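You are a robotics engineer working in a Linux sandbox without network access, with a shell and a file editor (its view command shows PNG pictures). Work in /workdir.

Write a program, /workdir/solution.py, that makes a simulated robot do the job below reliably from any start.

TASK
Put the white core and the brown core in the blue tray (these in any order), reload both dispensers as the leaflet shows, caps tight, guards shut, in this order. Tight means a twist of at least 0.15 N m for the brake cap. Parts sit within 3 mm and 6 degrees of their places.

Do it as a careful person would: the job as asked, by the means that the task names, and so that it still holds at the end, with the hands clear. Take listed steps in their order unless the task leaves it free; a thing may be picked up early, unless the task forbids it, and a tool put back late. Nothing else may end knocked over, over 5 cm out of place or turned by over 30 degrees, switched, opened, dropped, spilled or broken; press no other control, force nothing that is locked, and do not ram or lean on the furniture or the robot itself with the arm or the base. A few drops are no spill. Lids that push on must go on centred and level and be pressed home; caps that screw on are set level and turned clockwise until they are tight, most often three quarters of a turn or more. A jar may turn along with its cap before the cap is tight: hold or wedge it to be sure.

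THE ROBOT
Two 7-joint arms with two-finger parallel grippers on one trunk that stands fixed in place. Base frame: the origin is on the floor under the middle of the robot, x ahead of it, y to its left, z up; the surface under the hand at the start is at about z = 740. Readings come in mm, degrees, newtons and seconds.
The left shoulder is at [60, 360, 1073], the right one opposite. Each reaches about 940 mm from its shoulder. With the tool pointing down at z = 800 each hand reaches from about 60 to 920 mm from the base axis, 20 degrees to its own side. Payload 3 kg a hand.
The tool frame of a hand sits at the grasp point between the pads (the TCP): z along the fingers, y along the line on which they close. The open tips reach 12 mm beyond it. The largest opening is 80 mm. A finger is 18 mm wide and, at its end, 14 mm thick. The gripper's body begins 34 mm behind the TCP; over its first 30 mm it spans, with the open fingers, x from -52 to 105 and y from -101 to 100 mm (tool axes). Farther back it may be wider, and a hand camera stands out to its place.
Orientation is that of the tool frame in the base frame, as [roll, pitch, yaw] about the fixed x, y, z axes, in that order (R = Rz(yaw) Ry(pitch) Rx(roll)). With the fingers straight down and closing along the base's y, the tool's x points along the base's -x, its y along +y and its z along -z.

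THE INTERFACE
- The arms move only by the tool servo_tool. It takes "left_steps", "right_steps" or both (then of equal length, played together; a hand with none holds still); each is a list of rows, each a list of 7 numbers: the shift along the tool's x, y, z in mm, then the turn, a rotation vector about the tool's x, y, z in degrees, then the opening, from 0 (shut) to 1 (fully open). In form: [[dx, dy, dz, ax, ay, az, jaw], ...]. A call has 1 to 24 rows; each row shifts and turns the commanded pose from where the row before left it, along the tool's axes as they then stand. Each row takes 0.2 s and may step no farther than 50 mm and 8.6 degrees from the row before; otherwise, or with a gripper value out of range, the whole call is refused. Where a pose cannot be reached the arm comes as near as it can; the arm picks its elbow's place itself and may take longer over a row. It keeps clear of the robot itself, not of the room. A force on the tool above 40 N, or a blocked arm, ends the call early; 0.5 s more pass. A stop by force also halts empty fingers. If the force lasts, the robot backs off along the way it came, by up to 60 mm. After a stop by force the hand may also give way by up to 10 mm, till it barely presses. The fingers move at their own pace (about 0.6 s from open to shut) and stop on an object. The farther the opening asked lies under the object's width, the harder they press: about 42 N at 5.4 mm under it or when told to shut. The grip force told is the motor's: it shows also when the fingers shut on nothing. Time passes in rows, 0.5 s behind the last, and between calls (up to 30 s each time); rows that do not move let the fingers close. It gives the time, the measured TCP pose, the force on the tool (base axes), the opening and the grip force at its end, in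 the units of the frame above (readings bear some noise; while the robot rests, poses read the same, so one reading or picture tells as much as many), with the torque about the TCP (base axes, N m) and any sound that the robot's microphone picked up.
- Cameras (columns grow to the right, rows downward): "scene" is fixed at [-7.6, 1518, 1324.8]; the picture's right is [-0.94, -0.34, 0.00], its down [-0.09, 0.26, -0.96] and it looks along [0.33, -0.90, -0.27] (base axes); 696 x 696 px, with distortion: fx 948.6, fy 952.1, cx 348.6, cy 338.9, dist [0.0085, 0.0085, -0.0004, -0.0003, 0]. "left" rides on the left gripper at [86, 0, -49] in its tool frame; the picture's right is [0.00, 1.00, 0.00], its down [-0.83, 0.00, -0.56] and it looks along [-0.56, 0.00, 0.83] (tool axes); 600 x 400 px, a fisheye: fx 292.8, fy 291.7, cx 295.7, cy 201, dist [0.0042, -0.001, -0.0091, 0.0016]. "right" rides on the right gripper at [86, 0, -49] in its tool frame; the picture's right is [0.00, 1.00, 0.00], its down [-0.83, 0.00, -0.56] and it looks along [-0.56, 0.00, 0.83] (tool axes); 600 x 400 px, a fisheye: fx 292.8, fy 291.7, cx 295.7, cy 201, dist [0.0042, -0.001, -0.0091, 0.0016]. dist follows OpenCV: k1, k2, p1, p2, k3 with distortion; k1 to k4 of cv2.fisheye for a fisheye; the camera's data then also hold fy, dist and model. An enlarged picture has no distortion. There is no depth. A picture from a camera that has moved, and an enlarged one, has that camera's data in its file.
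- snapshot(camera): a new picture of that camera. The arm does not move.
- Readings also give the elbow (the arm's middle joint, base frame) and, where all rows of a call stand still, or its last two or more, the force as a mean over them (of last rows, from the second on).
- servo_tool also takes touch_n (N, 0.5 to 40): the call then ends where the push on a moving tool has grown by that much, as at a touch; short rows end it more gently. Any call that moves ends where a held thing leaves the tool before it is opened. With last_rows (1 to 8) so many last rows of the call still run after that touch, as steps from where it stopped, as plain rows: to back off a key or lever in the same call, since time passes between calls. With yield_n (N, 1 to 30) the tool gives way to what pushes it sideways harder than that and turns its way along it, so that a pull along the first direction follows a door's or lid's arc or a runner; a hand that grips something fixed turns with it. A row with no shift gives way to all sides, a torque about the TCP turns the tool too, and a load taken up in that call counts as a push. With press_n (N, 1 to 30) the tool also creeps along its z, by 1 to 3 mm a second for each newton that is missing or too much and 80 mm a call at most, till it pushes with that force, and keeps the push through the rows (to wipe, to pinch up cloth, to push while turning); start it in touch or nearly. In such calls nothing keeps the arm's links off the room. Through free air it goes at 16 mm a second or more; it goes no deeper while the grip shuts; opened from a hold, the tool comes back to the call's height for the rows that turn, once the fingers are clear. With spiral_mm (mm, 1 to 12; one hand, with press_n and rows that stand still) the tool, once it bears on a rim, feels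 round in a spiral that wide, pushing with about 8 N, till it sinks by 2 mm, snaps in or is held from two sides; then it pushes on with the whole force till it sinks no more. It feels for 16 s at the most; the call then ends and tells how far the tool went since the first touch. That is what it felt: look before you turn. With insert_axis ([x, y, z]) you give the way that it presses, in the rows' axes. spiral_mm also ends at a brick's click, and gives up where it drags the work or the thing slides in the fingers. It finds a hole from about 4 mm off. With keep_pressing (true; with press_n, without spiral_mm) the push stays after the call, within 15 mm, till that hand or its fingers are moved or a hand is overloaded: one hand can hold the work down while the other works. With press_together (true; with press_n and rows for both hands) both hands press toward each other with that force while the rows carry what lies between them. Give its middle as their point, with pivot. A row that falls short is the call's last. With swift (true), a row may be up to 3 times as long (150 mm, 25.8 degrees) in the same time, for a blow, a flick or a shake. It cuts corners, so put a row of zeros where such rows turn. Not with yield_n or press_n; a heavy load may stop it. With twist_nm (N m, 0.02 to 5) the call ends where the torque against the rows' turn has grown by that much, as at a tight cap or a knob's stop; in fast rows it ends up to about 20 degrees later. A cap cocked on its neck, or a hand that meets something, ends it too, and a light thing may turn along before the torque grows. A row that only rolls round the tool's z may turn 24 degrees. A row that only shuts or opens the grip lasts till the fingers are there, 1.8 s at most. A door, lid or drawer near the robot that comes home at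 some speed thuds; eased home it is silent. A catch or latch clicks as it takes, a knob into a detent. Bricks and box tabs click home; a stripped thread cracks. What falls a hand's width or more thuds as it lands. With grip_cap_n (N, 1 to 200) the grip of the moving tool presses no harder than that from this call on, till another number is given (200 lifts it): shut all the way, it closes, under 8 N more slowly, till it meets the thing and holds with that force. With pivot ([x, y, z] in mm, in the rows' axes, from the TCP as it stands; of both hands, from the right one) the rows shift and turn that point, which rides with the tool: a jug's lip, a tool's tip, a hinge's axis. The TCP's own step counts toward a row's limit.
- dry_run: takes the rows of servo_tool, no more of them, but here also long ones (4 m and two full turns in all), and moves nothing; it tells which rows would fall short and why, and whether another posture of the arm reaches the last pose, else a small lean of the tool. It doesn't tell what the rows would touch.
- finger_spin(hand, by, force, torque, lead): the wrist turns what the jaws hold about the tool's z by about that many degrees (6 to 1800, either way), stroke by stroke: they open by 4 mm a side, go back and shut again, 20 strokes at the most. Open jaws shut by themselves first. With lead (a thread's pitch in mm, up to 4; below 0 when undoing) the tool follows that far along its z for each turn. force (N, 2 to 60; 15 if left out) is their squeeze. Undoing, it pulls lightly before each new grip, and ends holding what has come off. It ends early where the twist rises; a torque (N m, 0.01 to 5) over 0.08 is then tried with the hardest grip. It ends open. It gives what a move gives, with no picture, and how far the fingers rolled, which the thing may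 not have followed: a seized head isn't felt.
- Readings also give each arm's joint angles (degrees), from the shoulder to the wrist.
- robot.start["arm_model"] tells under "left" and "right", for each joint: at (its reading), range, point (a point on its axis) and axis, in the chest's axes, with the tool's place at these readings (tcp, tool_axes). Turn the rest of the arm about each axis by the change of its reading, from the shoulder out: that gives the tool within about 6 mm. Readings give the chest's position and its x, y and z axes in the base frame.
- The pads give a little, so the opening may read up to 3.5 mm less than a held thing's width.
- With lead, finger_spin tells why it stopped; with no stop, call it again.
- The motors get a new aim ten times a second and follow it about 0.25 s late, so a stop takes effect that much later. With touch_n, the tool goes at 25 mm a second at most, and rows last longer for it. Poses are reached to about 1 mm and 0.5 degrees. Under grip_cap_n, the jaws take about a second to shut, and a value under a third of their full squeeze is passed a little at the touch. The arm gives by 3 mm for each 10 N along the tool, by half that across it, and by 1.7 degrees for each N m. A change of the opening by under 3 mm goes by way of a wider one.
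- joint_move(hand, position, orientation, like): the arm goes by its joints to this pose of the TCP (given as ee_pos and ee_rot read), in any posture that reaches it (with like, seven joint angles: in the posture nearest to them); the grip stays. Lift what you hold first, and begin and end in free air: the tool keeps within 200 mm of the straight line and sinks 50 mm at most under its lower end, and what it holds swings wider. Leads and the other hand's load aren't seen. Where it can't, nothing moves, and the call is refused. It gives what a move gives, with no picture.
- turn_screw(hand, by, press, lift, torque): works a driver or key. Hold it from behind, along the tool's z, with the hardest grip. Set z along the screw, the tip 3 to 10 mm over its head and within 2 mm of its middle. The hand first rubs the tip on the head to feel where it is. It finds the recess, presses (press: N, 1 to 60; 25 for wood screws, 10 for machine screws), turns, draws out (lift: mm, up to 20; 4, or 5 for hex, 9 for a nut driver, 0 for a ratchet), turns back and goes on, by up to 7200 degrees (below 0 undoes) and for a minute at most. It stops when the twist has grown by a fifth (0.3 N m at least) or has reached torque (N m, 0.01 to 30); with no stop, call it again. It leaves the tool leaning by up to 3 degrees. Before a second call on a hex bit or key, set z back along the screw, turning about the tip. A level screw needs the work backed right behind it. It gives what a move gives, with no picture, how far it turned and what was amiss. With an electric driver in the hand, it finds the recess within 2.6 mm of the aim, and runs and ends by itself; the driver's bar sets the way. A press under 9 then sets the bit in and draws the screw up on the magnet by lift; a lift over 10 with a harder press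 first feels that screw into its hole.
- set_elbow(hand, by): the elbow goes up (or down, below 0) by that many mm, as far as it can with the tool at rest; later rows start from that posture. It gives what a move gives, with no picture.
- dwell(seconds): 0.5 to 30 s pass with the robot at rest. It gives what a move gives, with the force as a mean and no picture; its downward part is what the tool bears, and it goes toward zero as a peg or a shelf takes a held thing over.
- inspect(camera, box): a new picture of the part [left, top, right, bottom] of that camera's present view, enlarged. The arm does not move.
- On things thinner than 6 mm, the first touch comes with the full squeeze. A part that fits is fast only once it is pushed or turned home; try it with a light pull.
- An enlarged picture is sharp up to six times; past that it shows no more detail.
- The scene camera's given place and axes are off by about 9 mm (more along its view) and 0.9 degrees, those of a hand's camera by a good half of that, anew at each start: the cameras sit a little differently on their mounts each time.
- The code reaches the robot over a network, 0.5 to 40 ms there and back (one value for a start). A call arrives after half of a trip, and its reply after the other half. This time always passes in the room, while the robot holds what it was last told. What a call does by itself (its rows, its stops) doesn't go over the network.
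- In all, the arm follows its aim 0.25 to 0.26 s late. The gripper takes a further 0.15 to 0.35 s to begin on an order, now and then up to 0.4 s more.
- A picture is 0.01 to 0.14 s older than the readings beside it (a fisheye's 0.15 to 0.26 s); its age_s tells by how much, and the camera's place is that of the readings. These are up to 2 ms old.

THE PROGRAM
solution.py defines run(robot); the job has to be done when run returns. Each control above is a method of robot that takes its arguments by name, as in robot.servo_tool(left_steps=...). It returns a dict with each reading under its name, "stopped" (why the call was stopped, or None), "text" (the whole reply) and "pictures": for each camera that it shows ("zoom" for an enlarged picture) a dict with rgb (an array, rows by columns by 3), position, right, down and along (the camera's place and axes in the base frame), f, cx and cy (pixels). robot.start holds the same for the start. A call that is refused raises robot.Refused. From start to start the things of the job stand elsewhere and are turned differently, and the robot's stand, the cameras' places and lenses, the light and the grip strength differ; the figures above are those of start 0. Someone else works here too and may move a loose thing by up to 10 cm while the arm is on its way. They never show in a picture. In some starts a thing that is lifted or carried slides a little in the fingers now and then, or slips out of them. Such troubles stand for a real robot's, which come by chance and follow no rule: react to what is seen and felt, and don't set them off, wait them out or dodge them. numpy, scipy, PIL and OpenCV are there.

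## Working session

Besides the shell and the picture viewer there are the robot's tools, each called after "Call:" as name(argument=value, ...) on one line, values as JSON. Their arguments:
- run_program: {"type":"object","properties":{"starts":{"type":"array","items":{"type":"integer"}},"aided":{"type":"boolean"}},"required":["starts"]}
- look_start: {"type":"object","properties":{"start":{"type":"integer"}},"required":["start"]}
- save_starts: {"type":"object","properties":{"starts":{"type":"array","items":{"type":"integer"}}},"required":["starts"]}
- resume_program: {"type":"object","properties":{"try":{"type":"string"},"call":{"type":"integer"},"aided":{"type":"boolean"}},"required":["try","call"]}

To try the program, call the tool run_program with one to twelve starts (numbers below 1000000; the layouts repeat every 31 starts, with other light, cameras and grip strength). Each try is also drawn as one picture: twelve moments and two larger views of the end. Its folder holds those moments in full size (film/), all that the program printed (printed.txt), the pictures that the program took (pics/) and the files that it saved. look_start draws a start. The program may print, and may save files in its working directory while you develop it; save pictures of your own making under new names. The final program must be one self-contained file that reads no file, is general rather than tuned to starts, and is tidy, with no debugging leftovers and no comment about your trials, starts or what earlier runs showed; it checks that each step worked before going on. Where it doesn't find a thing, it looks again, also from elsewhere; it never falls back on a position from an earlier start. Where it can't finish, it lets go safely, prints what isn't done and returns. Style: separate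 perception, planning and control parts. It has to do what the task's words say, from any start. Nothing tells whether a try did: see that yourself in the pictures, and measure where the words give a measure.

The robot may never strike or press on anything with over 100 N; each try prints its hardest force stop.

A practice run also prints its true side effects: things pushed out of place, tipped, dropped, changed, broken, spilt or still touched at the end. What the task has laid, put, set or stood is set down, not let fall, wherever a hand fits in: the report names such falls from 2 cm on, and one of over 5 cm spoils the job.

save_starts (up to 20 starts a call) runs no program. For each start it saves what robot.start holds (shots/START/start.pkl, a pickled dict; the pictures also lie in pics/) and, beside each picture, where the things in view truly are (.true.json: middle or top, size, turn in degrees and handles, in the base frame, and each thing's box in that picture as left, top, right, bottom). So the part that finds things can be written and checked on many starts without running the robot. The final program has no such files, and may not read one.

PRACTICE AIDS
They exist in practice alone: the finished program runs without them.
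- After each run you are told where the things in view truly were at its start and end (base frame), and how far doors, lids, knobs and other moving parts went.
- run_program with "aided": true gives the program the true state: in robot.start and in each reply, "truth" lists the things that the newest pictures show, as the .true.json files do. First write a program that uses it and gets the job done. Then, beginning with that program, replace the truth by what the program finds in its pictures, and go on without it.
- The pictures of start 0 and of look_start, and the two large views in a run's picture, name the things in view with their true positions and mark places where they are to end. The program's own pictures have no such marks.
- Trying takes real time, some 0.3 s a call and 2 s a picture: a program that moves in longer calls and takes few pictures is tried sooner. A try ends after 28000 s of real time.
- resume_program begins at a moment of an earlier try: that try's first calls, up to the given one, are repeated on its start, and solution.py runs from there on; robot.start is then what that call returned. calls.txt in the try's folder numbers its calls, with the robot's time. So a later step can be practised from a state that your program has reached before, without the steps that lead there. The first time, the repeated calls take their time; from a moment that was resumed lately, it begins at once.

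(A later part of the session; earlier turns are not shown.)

View /workdir/v/a.png

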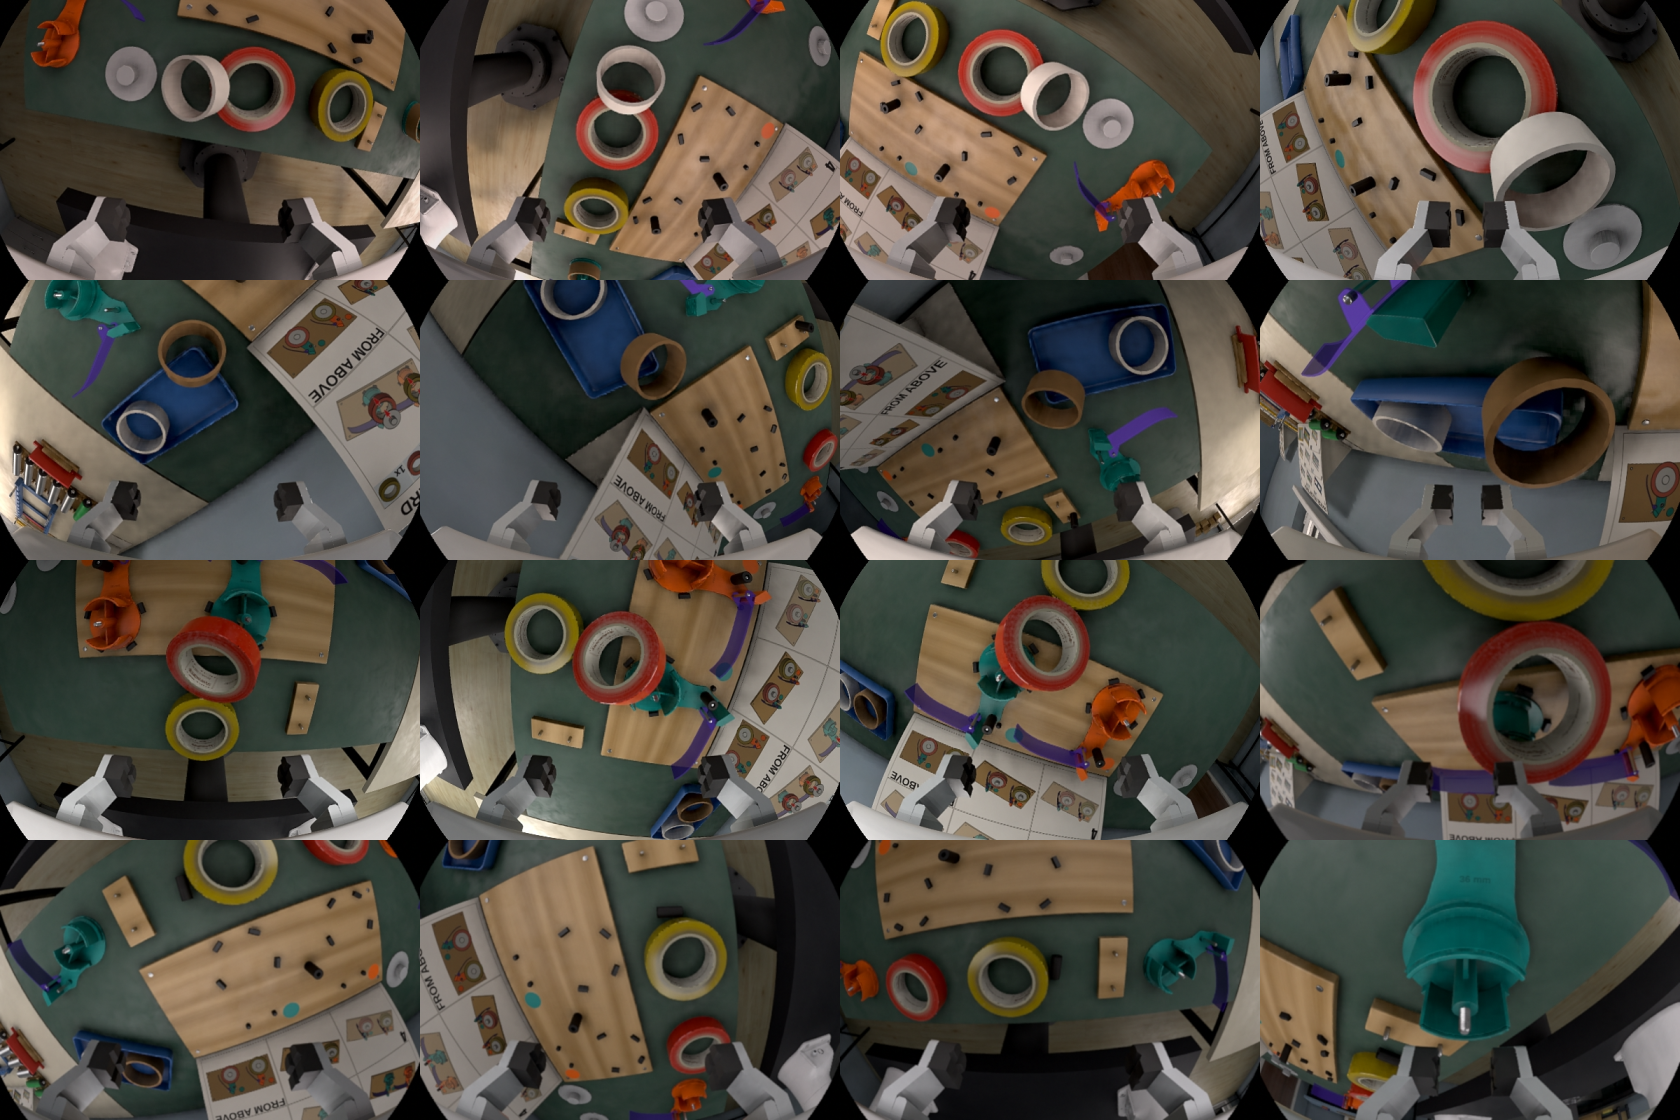

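```bash
cd /workdir && wc -l src/*.py && cat build.sh && cat drops.py && cat src/a_geometry.py src/b_parts.py
```

```text
  145 src/a_geometry.py
  155 src/b_parts.py
  114 src/c_view.py
  136 src/d_edges.py
  128 src/e_looks.py
  300 src/f_find.py
  167 src/g_plan.py
  220 src/h_moves.py
  174 src/i_control.py
  480 src/j_work.py
 2019 total
#!/bin/sh
cd /workdir; if [ "$1" = clean ]; then cat src/*.py > solution.py; else cat src/*.py dbg.py > solution.py; fi; python -m py_compile solution.py && python -m pyflakes solution.py 2>/dev/null; true


# practice only: let go of the load at random moments
_play=Arm.play
class _R: rng=None; left=4
def _dropping(self,path,**o):
    if _R.rng is None: _R.rng=np.random.default_rng(int(abs(self.rig.robot.start['left_ee_pos'][0]*1000+self.rig.robot.start['right_ee_pos'][1]*10)))
    moving=len(path)>4 and distance(path[0],path[-1])>30
    if self.load is not None and not o and moving and self.opening==0 and _R.left and self.rig.other(self).load is None and _R.rng.random()<len(path)*0.0075:
        _R.left-=1
        k=int(_R.rng.integers(2,min(len(path)-1,21))); poses=[self.aim]+path[:k+3]; w=(self.width+5)/80
        rows=[[float(v) for v in (*T[:3,3],*rotvec(T[:3,:3]),0 if i<k else w)] for i,T in enumerate([inv(a)@b for a,b in zip(poses,poses[1:])])]
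        _log('DROP',self.load,poses[k][:3,3])
        try: self.rig.call('servo_tool',**{self.side+'_steps':rows})
        finally: self.aim=self.aim_after(poses)
        self.opening=w*80; self.play([self.aim]*3)
        raise Dropped(f'emulated drop of {self.load}')
    return _play(self,path,**o)
Arm.play=_dropping
"""Reload two hand tape dispensers as the leaflet shows.

Parts of this file: geometry and part models, perception, planning, control, the job.
Lengths are in mm and angles in degrees; a pose is a 4 x 4 matrix in the base frame.
"""
from collections import Counter
from contextlib import suppress
from functools import lru_cache, partial
from itertools import product
from types import SimpleNamespace as Plan

import cv2
import numpy as np
from scipy.optimize import least_squares
from scipy.spatial.transform import Rotation

# ======================================================================== geometry

UP = np.array([0.0, 0.0, 1.0])


class Trouble(Exception):
    """A step did not work out; it may be tried again."""


class Dropped(Trouble):
    """The thing in the hand has left it."""


class Lost(Exception):
    """There is no use in trying again."""


def rot(axis, degrees):
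    return Rotation.from_euler(axis, degrees, degrees=True).as_matrix()


def rotvec(R):
    return Rotation.from_matrix(R).as_rotvec(degrees=True)


def from_rotvec(v):
    return Rotation.from_rotvec(v, degrees=True).as_matrix()


def pose(p=(0, 0, 0), R=None):
    T = np.eye(4)
    T[:3, 3] = p
    if R is not None:
        T[:3, :3] = R
    return T


def flat(x, y, z, yaw=0.0):
    """Pose of a thing that stands upright."""
    return pose((x, y, z), rot("z", yaw))


def shifted(T, shift):
    return pose(T[:3, 3] + shift, T[:3, :3])


def inv(T):
    return pose(-T[:3, :3].T @ T[:3, 3], T[:3, :3].T)


def apply(T, points):
    return np.asarray(points, float) @ T[:3, :3].T + T[:3, 3]


def unit(v):
    v = np.asarray(v, float)
    return v / np.maximum(np.linalg.norm(v, axis=-1, keepdims=True), 1e-9)


def wrap(degrees):
    return (degrees + 180.0) % 360.0 - 180.0


def heading(degrees):
    a = np.radians(degrees)
    return np.stack([np.cos(a), np.sin(a), np.zeros_like(a)], axis=-1)


def bearing(v):
    return float(np.degrees(np.arctan2(v[1], v[0])))


def yaw_of(T):
    return bearing(T[:3, 0])


def angle_between(a, b):
    return float(np.degrees(np.arccos(np.clip(unit(a) @ unit(b), -1, 1))))


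def tilt_of(T):
    return angle_between(T[:3, 2], UP)


def gap_xy(a, b):
    return float(np.linalg.norm(np.asarray(a)[:2] - np.asarray(b)[:2]))


def distance(a, b):
    """Between the origins of two poses."""
    return float(np.linalg.norm(a[:3, 3] - b[:3, 3]))


def turn_between(a, b):
    """The smallest rotation that takes direction a to direction b."""
    return from_rotvec(unit(np.cross(a, b)) * angle_between(a, b))


def pointing_down(yaw, lean=0.0):
    """Tool axes with the fingers down. At yaw 0 the camera is on the robot's side; lean raises it."""
    return rot("z", yaw) @ np.diag([-1.0, 1.0, -1.0]) @ rot("y", lean)


def tool_yaw(T):
    return bearing(T[:3, 1]) - 90.0


def tool_lean(T):
    return float(np.degrees(np.arcsin(T[2, 0])))


def raised(T, height):
    return shifted(T, UP * height)


def ring(radius, z, count=48, start=0.0, end=360.0, centre=(0, 0)):
    a = np.linspace(start, end, count, endpoint=(end - start) < 360)
    return heading(a) * radius + [centre[0], centre[1], z]


def prism(outline, z0, z1):
    outline = np.asarray(outline, float)[:, :2]
    return np.vstack([np.c_[outline, np.full(len(outline), z)] for z in (z0, z1)])


def rectangle(length, width, centre=(0, 0), yaw=0.0):
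    corners = np.array([[1, 1, 0], [-1, 1, 0], [-1, -1, 0], [1, -1, 0]]) * [length / 2, width / 2, 0]
    return apply(flat(centre[0], centre[1], 0, yaw), corners)[:, :2]



# ======================================================================== the parts
# A solid is the vertex array of a convex block; a part is a list of solids in its own frame,
# whose origin is the middle of its foot.


def top_of(solid):
    return float(solid[:, 2].max())


def disc(radius, z0, z1, centre=(0, 0)):
    return prism(ring(radius, 0, 24 if radius < 20 else 60, centre=centre), z0, z1)


def strip(one_side, other_side, z0, z1):
    """Blocks that fill the space between two lines of equally many points."""
    a, b = np.asarray(one_side, float), np.asarray(other_side, float)
    return [prism([a[i], a[i + 1], b[i + 1], b[i]], z0, z1) for i in range(len(a) - 1)]


def band(inner, outer, z0, z1, start=0.0, end=359.99):
    count = int((end - start) / 15) + 2
    return strip(ring(inner, 0, count, start, end), ring(outer, 0, count, start, end), z0, z1)


def box(x, y, z):
    return prism([(x[0], y[0]), (x[1], y[0]), (x[1], y[1]), (x[0], y[1])], *z)


TABLE_Z = 740.0

# The board's frame is that of the right-hand nest, on the board's top, with x toward the leaflet.
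BOARD_THICKNESS = 12.2
BOARD_SLAB = box((-55, 145), (-152, 264), (-BOARD_THICKNESS, 0))
NEST_Y = {"teal": 0.0, "orange": 190.0}
NEST_DOT, NEST_DOT_RADIUS = (114.9, 47.95), 15.9
NEST_STOPS = ([apply(flat(0, 0, 0, a), np.vstack([box((44.6, 53), (-8, 8), (0, 0))[:4],
                                                  box((46.5, 53), (-8, 8), (7.5, 7.5))[:4]]))
               for a in (70, 145, -145, -70)]
              + [np.vstack([disc(4.4, 0, 6.7, peg), ring(3.1, 8.9, 24, centre=peg)])
                 for peg in ((103.4, 17.2), (109.9, -32.7))])
BOARD_STOPS = [stop + [0, y, 0] for y in NEST_Y.values() for stop in NEST_STOPS]
LEAFLET = [box((146 + 4 * i, 345), (-165, 268), (-BOARD_THICKNESS, 7.0 * i)) for i in range(38)]
RACK = box((-192, -92), (-146, -102), (-BOARD_THICKNESS, 1.8))
RACK_PINS = [disc(2.5, 0, 15, (x, -124)) for x in (-170, -114)]
TABLE_TOP = box((-243, 340), (-465, 568), (-BOARD_THICKNESS, -BOARD_THICKNESS))
WALL = box((340, 900), (-1500, 1500), (0, 2000))
SILL_X, SILL_Z = 280.0, 285.0

# A dispenser's frame is in the middle of its hub, with x toward the blade.
SEAT_Z = 12.0
HUB_TOP, CAP_DOWN, CAP_SEAT, STUD_TOP = 46.0, 47.0, 50.3, 61.0
PIN, PIN_TOP = (86.8, 3.6), 46.0
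HINGE = (92.0, -21.2)
PLATE_X = (25, 35, 42, 52, 60, 68, 80, 89, 93, 105, 119)
PLATE = [disc(43.9, 0, 3.7)] + strip(
    np.c_[PLATE_X, (35, 28.3, 23.2, 19.6, 16.8, 15.6, 16.5, 17.1, 16.0, 7.1, -0.3)],
    np.c_[PLATE_X, (-33, -29.7, -27.9, -26.3, -25.4, -24.7, -23.7, -25.3, -26.3, -27, -24)], 0, 3.7)
HUB_INNER, HUB_OUTER, HUB_RIM = 33.7, 36.9, 44.6
HUB = [s for a in (0, 180) for s in band(HUB_INNER, HUB_OUTER, 0, HUB_RIM, a - 52, a + 52)]
NOSE = prism([(132.3, -9), (120.5, -3), (104.5, -19.5), (104.7, -26.5), (116.3, -26.5)], 0, 50)
FITTINGS = [disc(7, 0, 46.6), disc(3, 0, STUD_TOP), disc(3, 0, PIN_TOP, PIN), disc(8, 5, 51, HINGE)]

# The guard in the frame of its hinge, as it stands at GUARD_OPEN degrees; at 0 it is home.
GUARD_OPEN, GUARD_TOP = 70.0, 49.5
GUARD_FACE = np.array([(13, 3.2), (10.6, -33.8), (7.7, -68.8), (6.3, -78.8), (4.3, -88.8), (1.2, -98.8),
                       (-3.7, -108.8), (-9, -116.3), (-14.5, -122.8)])
GUARD = strip(GUARD_FACE, GUARD_FACE - [2.2, 0], SEAT_Z, GUARD_TOP)

CORE_INNER, CORE_OUTER, CORE_HEIGHT = 37.8, 42.5, 36.0
ROLL_INNER, ROLL_OUTER, ROLL_HEIGHT = 38.1, 60.0, 35.0
ROLLER_RADIUS, ROLLER_HEIGHT = 8.5, 36.0
END_OVER_END = pose(UP * ROLLER_HEIGHT, rot("x", 180))
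CAP_RADIUS, KNOB_RADIUS, CAP_HEIGHT = 43.0, 15.0, 23.0
TRAY_SIZE, TRAY_HEIGHT, TRAY_FLOOR = (215.0, 115.0), 29.5, 4.0
TRAY_OUTSIDE = np.vstack([ring(9, z, 4, a, a + 90, corner) for size, z in (((188, 89), 0), ((197, 97), TRAY_HEIGHT))
                          for a, corner in zip((0, 90, 180, 270), rectangle(*size))])

SOLIDS = {
    "dispenser": PLATE + HUB + [NOSE] + FITTINGS,
    "core": band(CORE_INNER, CORE_OUTER, 0, CORE_HEIGHT),
    "roll": band(ROLL_INNER, ROLL_OUTER, 0, ROLL_HEIGHT),
    "roller": [disc(ROLLER_RADIUS, 0, ROLLER_HEIGHT)],
    "cap": [disc(CAP_RADIUS, 0, 3), disc(KNOB_RADIUS, 0, CAP_HEIGHT)],
    "tray": strip(rectangle(*TRAY_SIZE)[[0, 1, 2, 3, 0]],
                  rectangle(205, 105)[[0, 1, 2, 3, 0]], 0, TRAY_HEIGHT),
}


def guard_frame(angle):
    return flat(*HINGE, 0, angle - GUARD_OPEN)


class Thing:
    """A loose part: its kind and colour, and its pose once it has been seen."""

    def __init__(self, colour, kind, T=None):
        self.colour, self.kind, self.pose = colour, kind, T
        self.guard = GUARD_OPEN if kind == "dispenser" else None
        self.last_pose = T  # kept while the thing is out of sight
        self.base = None  # the dispenser or tray that carries it
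        self.goal, self.held = None, False
        self.turned = 0.0  # how far a cap has been screwed on

    def __str__(self):
        return f"the {self.colour} {self.kind}"

    def guard_solids(self, T):
        return [] if self.guard is None else [apply(T @ guard_frame(self.guard), s) for s in GUARD]

    def solids(self, T=None):
        """In the base frame, for the thing where it is or at pose T."""
        T = self.pose if T is None else T
        return [apply(T, s) for s in SOLIDS[self.kind]] + self.guard_solids(T)

    def middle(self, T=None):
        centre = {"dispenser": (42, -5, 25), "cap": (0, 0, 10)}.get(self.kind, (0, 0, 18))
        return apply(self.pose if T is None else T, centre)

    def motion_since(self, T):
        """The rigid motion that brought the thing from pose T to where it is, less a round thing's spin."""
        if not self.round:
            return self.pose @ inv(T)
        axis = self.pose[:3, 2] * np.sign(self.pose[:3, 2] @ T[:3, 2] + 1e-9)
        return pose(self.middle(), turn_between(T[:3, 2], axis)) @ pose(-self.middle(T))

    @property
    def done(self):
        return self.goal is not None and self.goal.met(self)

    @property
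    def round(self):
        return self.kind not in ("dispenser", "tray")

    @property
    def radius(self):
        return {"dispenser": 95, "core": 48, "roll": 65, "roller": 22, "cap": 46, "tray": 125}[self.kind]


# The hand in the tool frame. The camera's axes are right, down and along its view.
TIP = 12.0
FULL_OPENING = 80.0
WRIST = np.vstack([ring(85, z, 24) for z in range(-260, -124, 27)])
CAMERA_MOUNT = pose((86, 0, -49), rot("y", -34.23) @ rot("z", 90))


def hand_boxes(opening):
    """(x range, y range, z range) of the blocks of the hand."""
    finger = [((-9, 9), (0, 14.2), (-6, TIP)), ((-9.5, 9.5), (5, 19.5), (-14, -6)),
              ((-10, 10), (9, 25.5), (-35, -14))]
    fingers = [(x, sorted(side * (np.array(y) + opening / 2)), z) for x, y, z in finger for side in (1, -1)]
    return fingers + [((-20, 20), (-101, 101), (-112, -34.6)), ((-53, -20), (-18, 18), (-82, -45)),
                      ((70, 108), (-13, 13), (-82, -49)), ((20, 70), (-13, 13), (-112, -75)),
                      ((-45, 45), (-45, 45), (-125, -105))]
```

```bash
cd /workdir && cat src/c_view.py src/d_edges.py src/e_looks.py
```

```text
# ======================================================================== perception: pictures


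class View:
    """A hand camera's picture, with the tool's pose, the camera's pose on the tool and the fingers' opening."""

    def __init__(self, picture, tool, mount, opening):
        self.rgb = np.asarray(picture["rgb"])
        self.f, self.cx, self.cy = picture["f"], picture["cx"], picture["cy"]
        self.fy = picture.get("fy", self.f)
        self.fisheye = np.asarray(picture["dist"], float) if picture.get("model") == "fisheye" else None
        self.tool, self.pose = tool, tool @ mount
        self.smooth = cv2.GaussianBlur(self.rgb.astype(np.float32), (0, 0), 0.7)
        self.free_range = self.range_to_hand(opening)

    @property
    def eye(self):
        return self.pose[:3, 3]

    def project(self, points, camera=None):
        """Pixel places of base-frame points."""
        q = apply(inv(self.pose if camera is None else camera), points)
        if self.fisheye is None:
            scale = 1.0 / np.maximum(q[..., 2], 1.0)
        else:
            r = np.maximum(np.hypot(q[..., 0], q[..., 1]), 1e-9)
            t = np.arctan2(r, q[..., 2])
            scale = t * (1 + sum(k * t ** (2 * i + 2) for i, k in enumerate(self.fisheye))) / r
        return np.stack([self.cx + self.f * q[..., 0] * scale, self.cy + self.fy * q[..., 1] * scale], -1)

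    def rays(self, pixels):
        xy = (np.asarray(pixels, float) - [self.cx, self.cy]) / [self.f, self.fy]
        if self.fisheye is None:
            d = np.concatenate([xy, np.ones_like(xy[..., :1])], -1)
        else:
            r = np.maximum(np.linalg.norm(xy, axis=-1, keepdims=True), 1e-9)
            t = r
            for _ in range(5):
                t = r / (1 + sum(k * t ** (2 * i + 2) for i, k in enumerate(self.fisheye)))
            d = np.concatenate([xy / r * np.sin(t), np.cos(t)], -1)
        return unit(d) @ self.pose[:3, :3].T

    def range_to_hand(self, opening):
        """For every fourth pixel, how far the camera sees before it meets its own hand."""
        h, w = self.rgb.shape[:2]
        pixels = np.dstack(np.meshgrid(np.arange(1.5, w + 2, 4), np.arange(1.5, h + 2, 4)))
        rays = self.rays(pixels)
        direction, origin = rays @ self.tool[:3, :3] + 1e-9, apply(inv(self.tool), self.eye)
        free = np.full(pixels.shape[:2], np.inf)
        for block in hand_boxes(opening)[:7]:
            meets = (np.array(block) + [-2.0, 2.0] - origin[:, None]) / direction[..., None]
            enters, leaves = meets.min(-1).max(-1), meets.max(-1).min(-1)
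            free = np.where((enters < leaves) & (enters > 0), np.minimum(free, enters), free)
        if self.fisheye is not None:
            free[np.hypot(pixels[..., 0] - self.cx, pixels[..., 1] - self.cy) > 1.03 * w / 2] = 0
        return free

    def shows(self, points, margin=2):
        """Which points lie in the picture and are not behind the hand."""
        h, w = self.rgb.shape[:2]
        offset = np.asarray(points, float) - self.eye
        u, v = np.moveaxis(self.project(points), -1, 0)
        inside = (u >= margin) & (u < w - 1 - margin) & (v >= margin) & (v < h - 1 - margin)
        free = self.free_range[np.clip(v, 0, h - 1).astype(int) // 4, np.clip(u, 0, w - 1).astype(int) // 4]
        return inside & (offset @ self.pose[:3, 2] > 1) & (np.linalg.norm(offset, axis=-1) < free)

    def overlooks(self, points):
        """Which points the picture shows from near enough and steeply enough to tell what stands there."""
        sight = self.eye - points
        return self.shows(points) & (unit(sight)[..., 2] > 0.55) & (np.linalg.norm(sight, axis=-1) < 560)

    def pixel_size(self, point):
        """How many mm a pixel spans there."""
        return float(np.linalg.norm(point - self.eye) / self.f)

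    def mask(self, solids):
        """For each pixel, the top height of the highest of these base-frame solids that covers it, or 0."""
        covered = np.zeros(self.rgb.shape[:2], np.float32)
        for solid in sorted(solids, key=top_of):
            if ((solid - self.eye) @ self.pose[:3, 2]).min() > 5:
                corners = np.clip(self.project(solid), -4000, 4000) * 8
                cv2.fillConvexPoly(covered, cv2.convexHull(corners.astype(np.int32)), top_of(solid), shift=3)
        return covered

    def sample(self, pixels, image=None):
        grid = np.asarray(pixels, np.float32)
        return cv2.remap(self.smooth if image is None else image, grid[..., 0], grid[..., 1],
                         cv2.INTER_LINEAR, borderMode=cv2.BORDER_REPLICATE)


class Grid:
    """Square cells over a part of the table: rows run along x, columns along y."""

    def __init__(self, low, high, step):
        self.low, self.step = np.asarray(low, float)[:2], step
        self.shape = tuple(np.ceil((np.asarray(high)[:2] - self.low) / step).astype(int) + 1)

    def points(self, z):
        rows, columns = np.indices(self.shape)
        return self.place(rows, columns, np.full(self.shape, float(z)))

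    def place(self, row, column, z):
        return np.stack([self.low[0] + row * self.step, self.low[1] + column * self.step, z], -1)

    def cells(self, points):
        """Row and column indices of base-frame points."""
        index = np.rint((np.asarray(points)[..., :2] - self.low) / self.step).astype(int)
        return tuple(np.moveaxis(np.clip(index, 0, np.array(self.shape) - 1), -1, 0))

    def fill(self, image, solid, value):
        """Paint the cells under a convex solid."""
        corners = (solid[:, :2] - self.low)[:, ::-1] / self.step * 8
        cv2.fillConvexPoly(image, cv2.convexHull(np.rint(corners).astype(np.int32)), value, shift=3)

# ======================================================================== perception: fitting edges
# A model is a function (pose, view) -> list of Edges. Edge points are in the thing's own frame and
# run counterclockwise round the side that `cue` rates higher; with no cue any change of colour counts.
# Where `inside` is given, it has to accept the colour on that side.


class Edges:
    def __init__(self, points, ahead, cue=None, inside=None):
        self.points, self.ahead, self.cue, self.inside = points, ahead, cue, inside

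    def only(self, keep):
        return Edges(self.points[keep], self.ahead[keep], self.cue, self.inside)


def arc(radius, z, cue=None, start=0.0, end=360.0, centre=(0, 0), hole=False):
    count = int(max(16, radius * 2.5) * (end - start) / 360) + 2
    turn = -0.5 if hole else 0.5
    return Edges(ring(radius, z, count, start, end, centre),
                 ring(radius, z, count, start + turn, end + turn, centre), cue)


def loop(corners, cue=None, spacing=2.0):
    """Points at even steps along a closed line."""
    corners = np.vstack([corners, corners[:1]])
    travelled = np.r_[0, np.cumsum(np.linalg.norm(np.diff(corners, axis=0), axis=1))]
    stations = np.arange(spacing / 2, travelled[-1], spacing)
    side = np.searchsorted(travelled, stations) - 1
    along = unit(corners[side + 1] - corners[side])
    points = corners[side] + along * (stations - travelled[side])[:, None]
    return Edges(points, points + 0.2 * along, cue)


def across(view, T, edges):
    """Pixel places of edge points, and the unit steps along the edge and out of it."""
    at = view.project(apply(T, edges.points))
    along = unit(view.project(apply(T, edges.ahead)) - at)
    return at, along, np.stack([-along[:, 1], along[:, 0]], -1)


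def silhouette(solids, T, view, cue=None, inside=None, spacing=2.0):
    """The outline of a group of solids."""
    rims = []
    for solid in solids:
        pixels = view.project(apply(T, solid)).astype(np.float32)
        rims.append(loop(solid[cv2.convexHull(pixels, clockwise=True, returnPoints=False)[:, 0]], spacing=spacing))
    edges = Edges(np.vstack([r.points for r in rims]), np.vstack([r.ahead for r in rims]), cue, inside)
    at, _, outward = across(view, T, edges)
    covered = view.mask([apply(T, s) for s in solids])
    return edges.only(view.sample((at + 2.5 * outward)[None], covered)[0] == 0)


def find_edges(view, T, edges, reach, least=6.0):
    """Search across the drawn edges, `reach` pixels each way: (points, pixels, normals, number tried)."""
    edges = edges.only(view.shows(apply(T, edges.points), 4))
    points = edges.points
    a, along, normal = across(view, T, edges)
    if not len(a):
        return points, a, a, 0
    s = np.arange(-reach - 2, reach + 2.01, 0.5)
    line = a[:, None] + s[None, :, None] * normal[:, None]
    profile = sum(view.sample(line + k * along[:, None]) for k in (-1.5, 0, 1.5)) / 3
    if edges.cue is None:
        step = np.linalg.norm(profile[:, :-4] - profile[:, 4:], axis=-1) / np.sqrt(3)
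    else:
        value = edges.cue(profile)
        step = value[:, :-4] - value[:, 4:]
    if edges.inside is not None:
        step = step * edges.inside(view.sample(line - 2.5 * normal[:, None]))[:, 2:-2]
    s = s[2:-2]
    left, mid, right = step[:, :-2], step[:, 1:-1], step[:, 2:]
    peaks = np.where((mid >= left) & (mid > right) & (mid > least), np.sqrt(np.maximum(mid, 0)), 0)
    best = np.argmax(peaks * np.exp(-(s[1:-1] / (1.5 * reach)) ** 2), 1)
    i = np.arange(len(a))
    bend = np.minimum(left[i, best] - 2 * mid[i, best] + right[i, best], -1e-6)
    offset = s[1:-1][best] + 0.25 * (left[i, best] - right[i, best]) / bend
    found = peaks[i, best] > 0
    return points[found], (a + offset[:, None] * normal)[found], normal[found], len(a)


class Fit:
    """Result of a fit: parameters, the share of drawn edge points that met an edge, and how many did."""

    def __init__(self, x, share, count):
        self.x, self.share, self.count, self.pose = x, share, count, None


def tamed(misses, scale):
    """Misses, of which those far beyond `scale` count little in a sum of squares."""
    return np.sign(misses) * scale * np.sqrt(np.log1p((misses / scale) ** 2))


def fit_edges(views, model, place, slack, reaches, camera=None):
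    """Fit parameters x, which start at zero and are held loosely to it within `slack`.

    place(x) is the thing's pose; camera(x, view), if given, is the pose of a view's camera.
    """
    slack = np.asarray(slack, float)
    x = np.zeros(len(slack))
    for reach in reaches:
        matches, tried = [], 0
        for view in views:
            if camera is not None:
                view.pose = camera(x, view)
            found = [find_edges(view, place(x), edges, reach) for edges in model(place(x), view)]
            tried += sum(f[3] for f in found)
            matches.append([view] + [np.vstack([f[k] for f in found]) for k in range(3)])

        def misses(y):
            T = place(y)
            return np.concatenate([((v.project(apply(T, p), camera and camera(y, v)) - u) * n).sum(1)
                                   for v, p, u, n in matches])

        if sum(len(m[1]) for m in matches) < 12:
            return Fit(x, 0.0, 0)
        x = least_squares(lambda y: np.r_[tamed(misses(y), max(0.6, reach / 5)), y / slack], x,
                          x_scale=slack, max_nfev=25).x
    count = int((np.abs(misses(x)) < 1.3).sum())
    return Fit(x, count / max(tried, 1), count)


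def fit_pose(views, model, guess, slack, reaches=(14, 8, 4, 3), frame=None):
    """Refine a pose. slack: how far it may be off along and about the axes of `frame`; 0 fixes it."""
    slack = np.asarray(slack, float)
    free = slack > 0
    frame = pose(guess[:3, 3]) if frame is None else frame
    local = inv(frame) @ guess

    def place(x):
        full = np.zeros(6)
        full[free] = x
        return frame @ pose(full[:3], from_rotvec(full[3:])) @ local

    fit = fit_edges(views, model, place, slack[free], reaches)
    fit.pose = place(fit.x)
    return fit


# ======================================================================== perception: how the parts look


def darkness(rgb):
    return -rgb.mean(-1)


def paleness(rgb):
    return rgb.min(-1)


def channels(red, green, blue):
    return lambda rgb: rgb @ np.array([red, green, blue], np.float32)


def blackness(rgb):
    """Rises as the light falls, the more so against green and strong colours; a colour cast does not change it."""
    red, green, blue = np.moveaxis(rgb, -1, 0)
    return 0.42 * (red + blue) - 1.84 * green - 1.5 * np.maximum(np.maximum(red, blue) - 1.3 * green, 0)


# What rises at a part's edge, from whatever may lie behind it to the part.
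TINT = {"orange": channels(0.7, -0.7, 0), "teal": channels(-0.7, 0.35, 0.35), "purple": channels(0, -0.7, 0.7),
        "blue": channels(-0.7, 0, 0.7), "red": channels(0.7, -0.7, 0), "yellow": channels(0.35, 0.35, -0.7),
        "grey": paleness, "black": blackness}

# Hue, its spread and the least saturation.
HUES = {"orange": (17, 10, 0.5), "teal": (176, 14, 0.3), "purple": (250, 18, 0.3), "blue": (218, 14, 0.25),
        "red": (5, 9, 0.3), "yellow": (48, 9, 0.45), "brown": (32, 12, 0.25)}


def ramp(value, zero_at, one_at):
    return np.clip((value - zero_at) / (one_at - zero_at), 0, 1)


def likeness(rgb, colour, sheen=False):
    """How well pixels show a colour, from 0 to 1; with sheen, black may mirror the colours around it."""
    hue, saturation, value = np.moveaxis(cv2.cvtColor(rgb.astype(np.float32), cv2.COLOR_RGB2HSV), -1, 0)
    green, warm = (channels(*mix)(rgb) / (rgb.mean(-1) + 20) for mix in ((-0.5, 1, -0.5), (1, 0, -1)))
    if colour == "black":
        return ramp(green - 0.06 * sheen, 0.11, 0.03) * ramp(np.abs(warm) - 0.45 * sheen, 0.6, 0.4) * ramp(value, 125, 45)
    if colour in ("white", "grey"):
        return ramp(green, 0.13, 0.05) * ramp(saturation, 0.3, 0.2) * ramp(np.log(value + 1), np.log(25), np.log(200))
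    middle, spread, least = HUES[colour]
    return np.exp(-(wrap(hue - middle) / spread) ** 2) * ramp(saturation, least, least + 0.15)


def is_black(rgb):
    return ramp(likeness(rgb, "black", sheen=True), 0.1, 0.4)


def board_edges(T, view):
    dots = [arc(NEST_DOT_RADIUS, 0, TINT[colour], centre=np.add(NEST_DOT, (0, y))) for colour, y in NEST_Y.items()]
    return dots + [silhouette(BOARD_STOPS, T, view, darkness)]


def part_edges(thing, T, view):
    cue = TINT.get(thing.colour)
    if thing.kind == "core":
        rims = [arc(CORE_OUTER, CORE_HEIGHT), arc(CORE_INNER, CORE_HEIGHT, hole=True)]
        return rims + [silhouette([disc(CORE_OUTER, 0, CORE_HEIGHT)], T, view)] if thing.held else rims
    if thing.kind == "roll":
        return [silhouette([disc(ROLL_OUTER, 0, ROLL_HEIGHT)], T, view, cue), arc(ROLL_INNER, ROLL_HEIGHT, hole=True)]
    if thing.kind == "cap":
        return [silhouette(SOLIDS["cap"], T, view, cue), arc(KNOB_RADIUS, CAP_HEIGHT)]
    if thing.kind == "tray":
        return [silhouette([TRAY_OUTSIDE], T, view, cue, spacing=4.0)]
    if thing.kind == "roller":
        return [silhouette(SOLIDS["roller"], T, view, cue, is_black, 1.0)]
    rims = [arc(radius, HUB_RIM, cue, a - 48, a + 48, hole=radius == HUB_INNER)
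            for radius in (HUB_INNER, HUB_OUTER) for a in (0, 180)]
    return [silhouette(PLATE + HUB + [NOSE], T, view, cue)] + rims


def guard_edges(T, view):
    return [silhouette(GUARD, T, view, TINT["purple"])]


class Covers:
    """Base-frame solids that hide what lies behind and under their tops."""

    def __init__(self, solids):
        self.solids = [solid for solid in solids if np.ptp(solid[:, :2], axis=0).max() > 7]  # pins hide next to nothing
        self.masks = {}

    def leave(self, view, points):
        """Which of these points the view shows."""
        if view not in self.masks:
            self.masks[view] = cv2.dilate(view.mask(self.solids), np.ones((5, 5), np.uint8))
        return view.shows(points) & (view.sample(view.project(points)[None], self.masks[view])[0] < points[:, 2] + 4)

    def trim(self, model, T, view):
        """What is left of an edge model."""
        return [edges.only(self.leave(view, apply(T, edges.points))) for edges in model(T, view) if len(edges.points)]


def patch(xs, ys, z):
    return np.array([(x, y, z) for x in xs for y in ys], float)


def rings(radii, z, count=24):
    return np.vstack([ring(radius, z, count) for radius in radii])


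class Pattern:
    """Points that show a part's colour from above, points beside it that do not, and the turns that differ."""

    def __init__(self, inside, outside, yaws=(0,), resting=np.eye(4)):
        self.inside, self.outside, self.yaws, self.resting = inside, outside, yaws, resting


ON_ITS_SIDE = pose((-ROLLER_HEIGHT / 2, 0, ROLLER_RADIUS), rot("y", 90))
PATTERNS = {
    "dispenser": [Pattern(np.vstack([rings((14, 28), 12, 12), patch(range(52, 81, 7), (-16, -5, 6), 4),
                                     patch((95, 102), (-2, 4), 4), patch((115, 119), (-16, -12), 50)]),
                          np.vstack([ring(58, 0, 16, 50, 310), patch(range(60, 121, 12), (-42, 32), 0)]),
                          range(0, 360, 6))],
    "core": [Pattern(ring(40.2, CORE_HEIGHT), rings((31, 50), CORE_HEIGHT))],
    "roll": [Pattern(rings((50, 56), ROLL_HEIGHT), rings((25, 70), ROLL_HEIGHT))],
    "cap": [Pattern(rings((24, 37), 3), ring(52, 3))],
    "tray": [Pattern(patch(range(-100, 101, 10), range(-50, 51, 10), 15),
                     loop(prism(rectangle(245, 145), 15, 15)[:4], spacing=8).points, range(0, 180, 5))],
    "roller": [Pattern(np.vstack([ring(4, z, 6) for z in (8, 18, 28)]), ring(20, 18)),
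               Pattern(patch(range(-14, 15, 4), (-5, 0, 5), 10),
                       loop(prism(rectangle(50, 30), 10, 10)[:4], spacing=4).points, range(0, 180, 15), ON_ITS_SIDE)],
}
```

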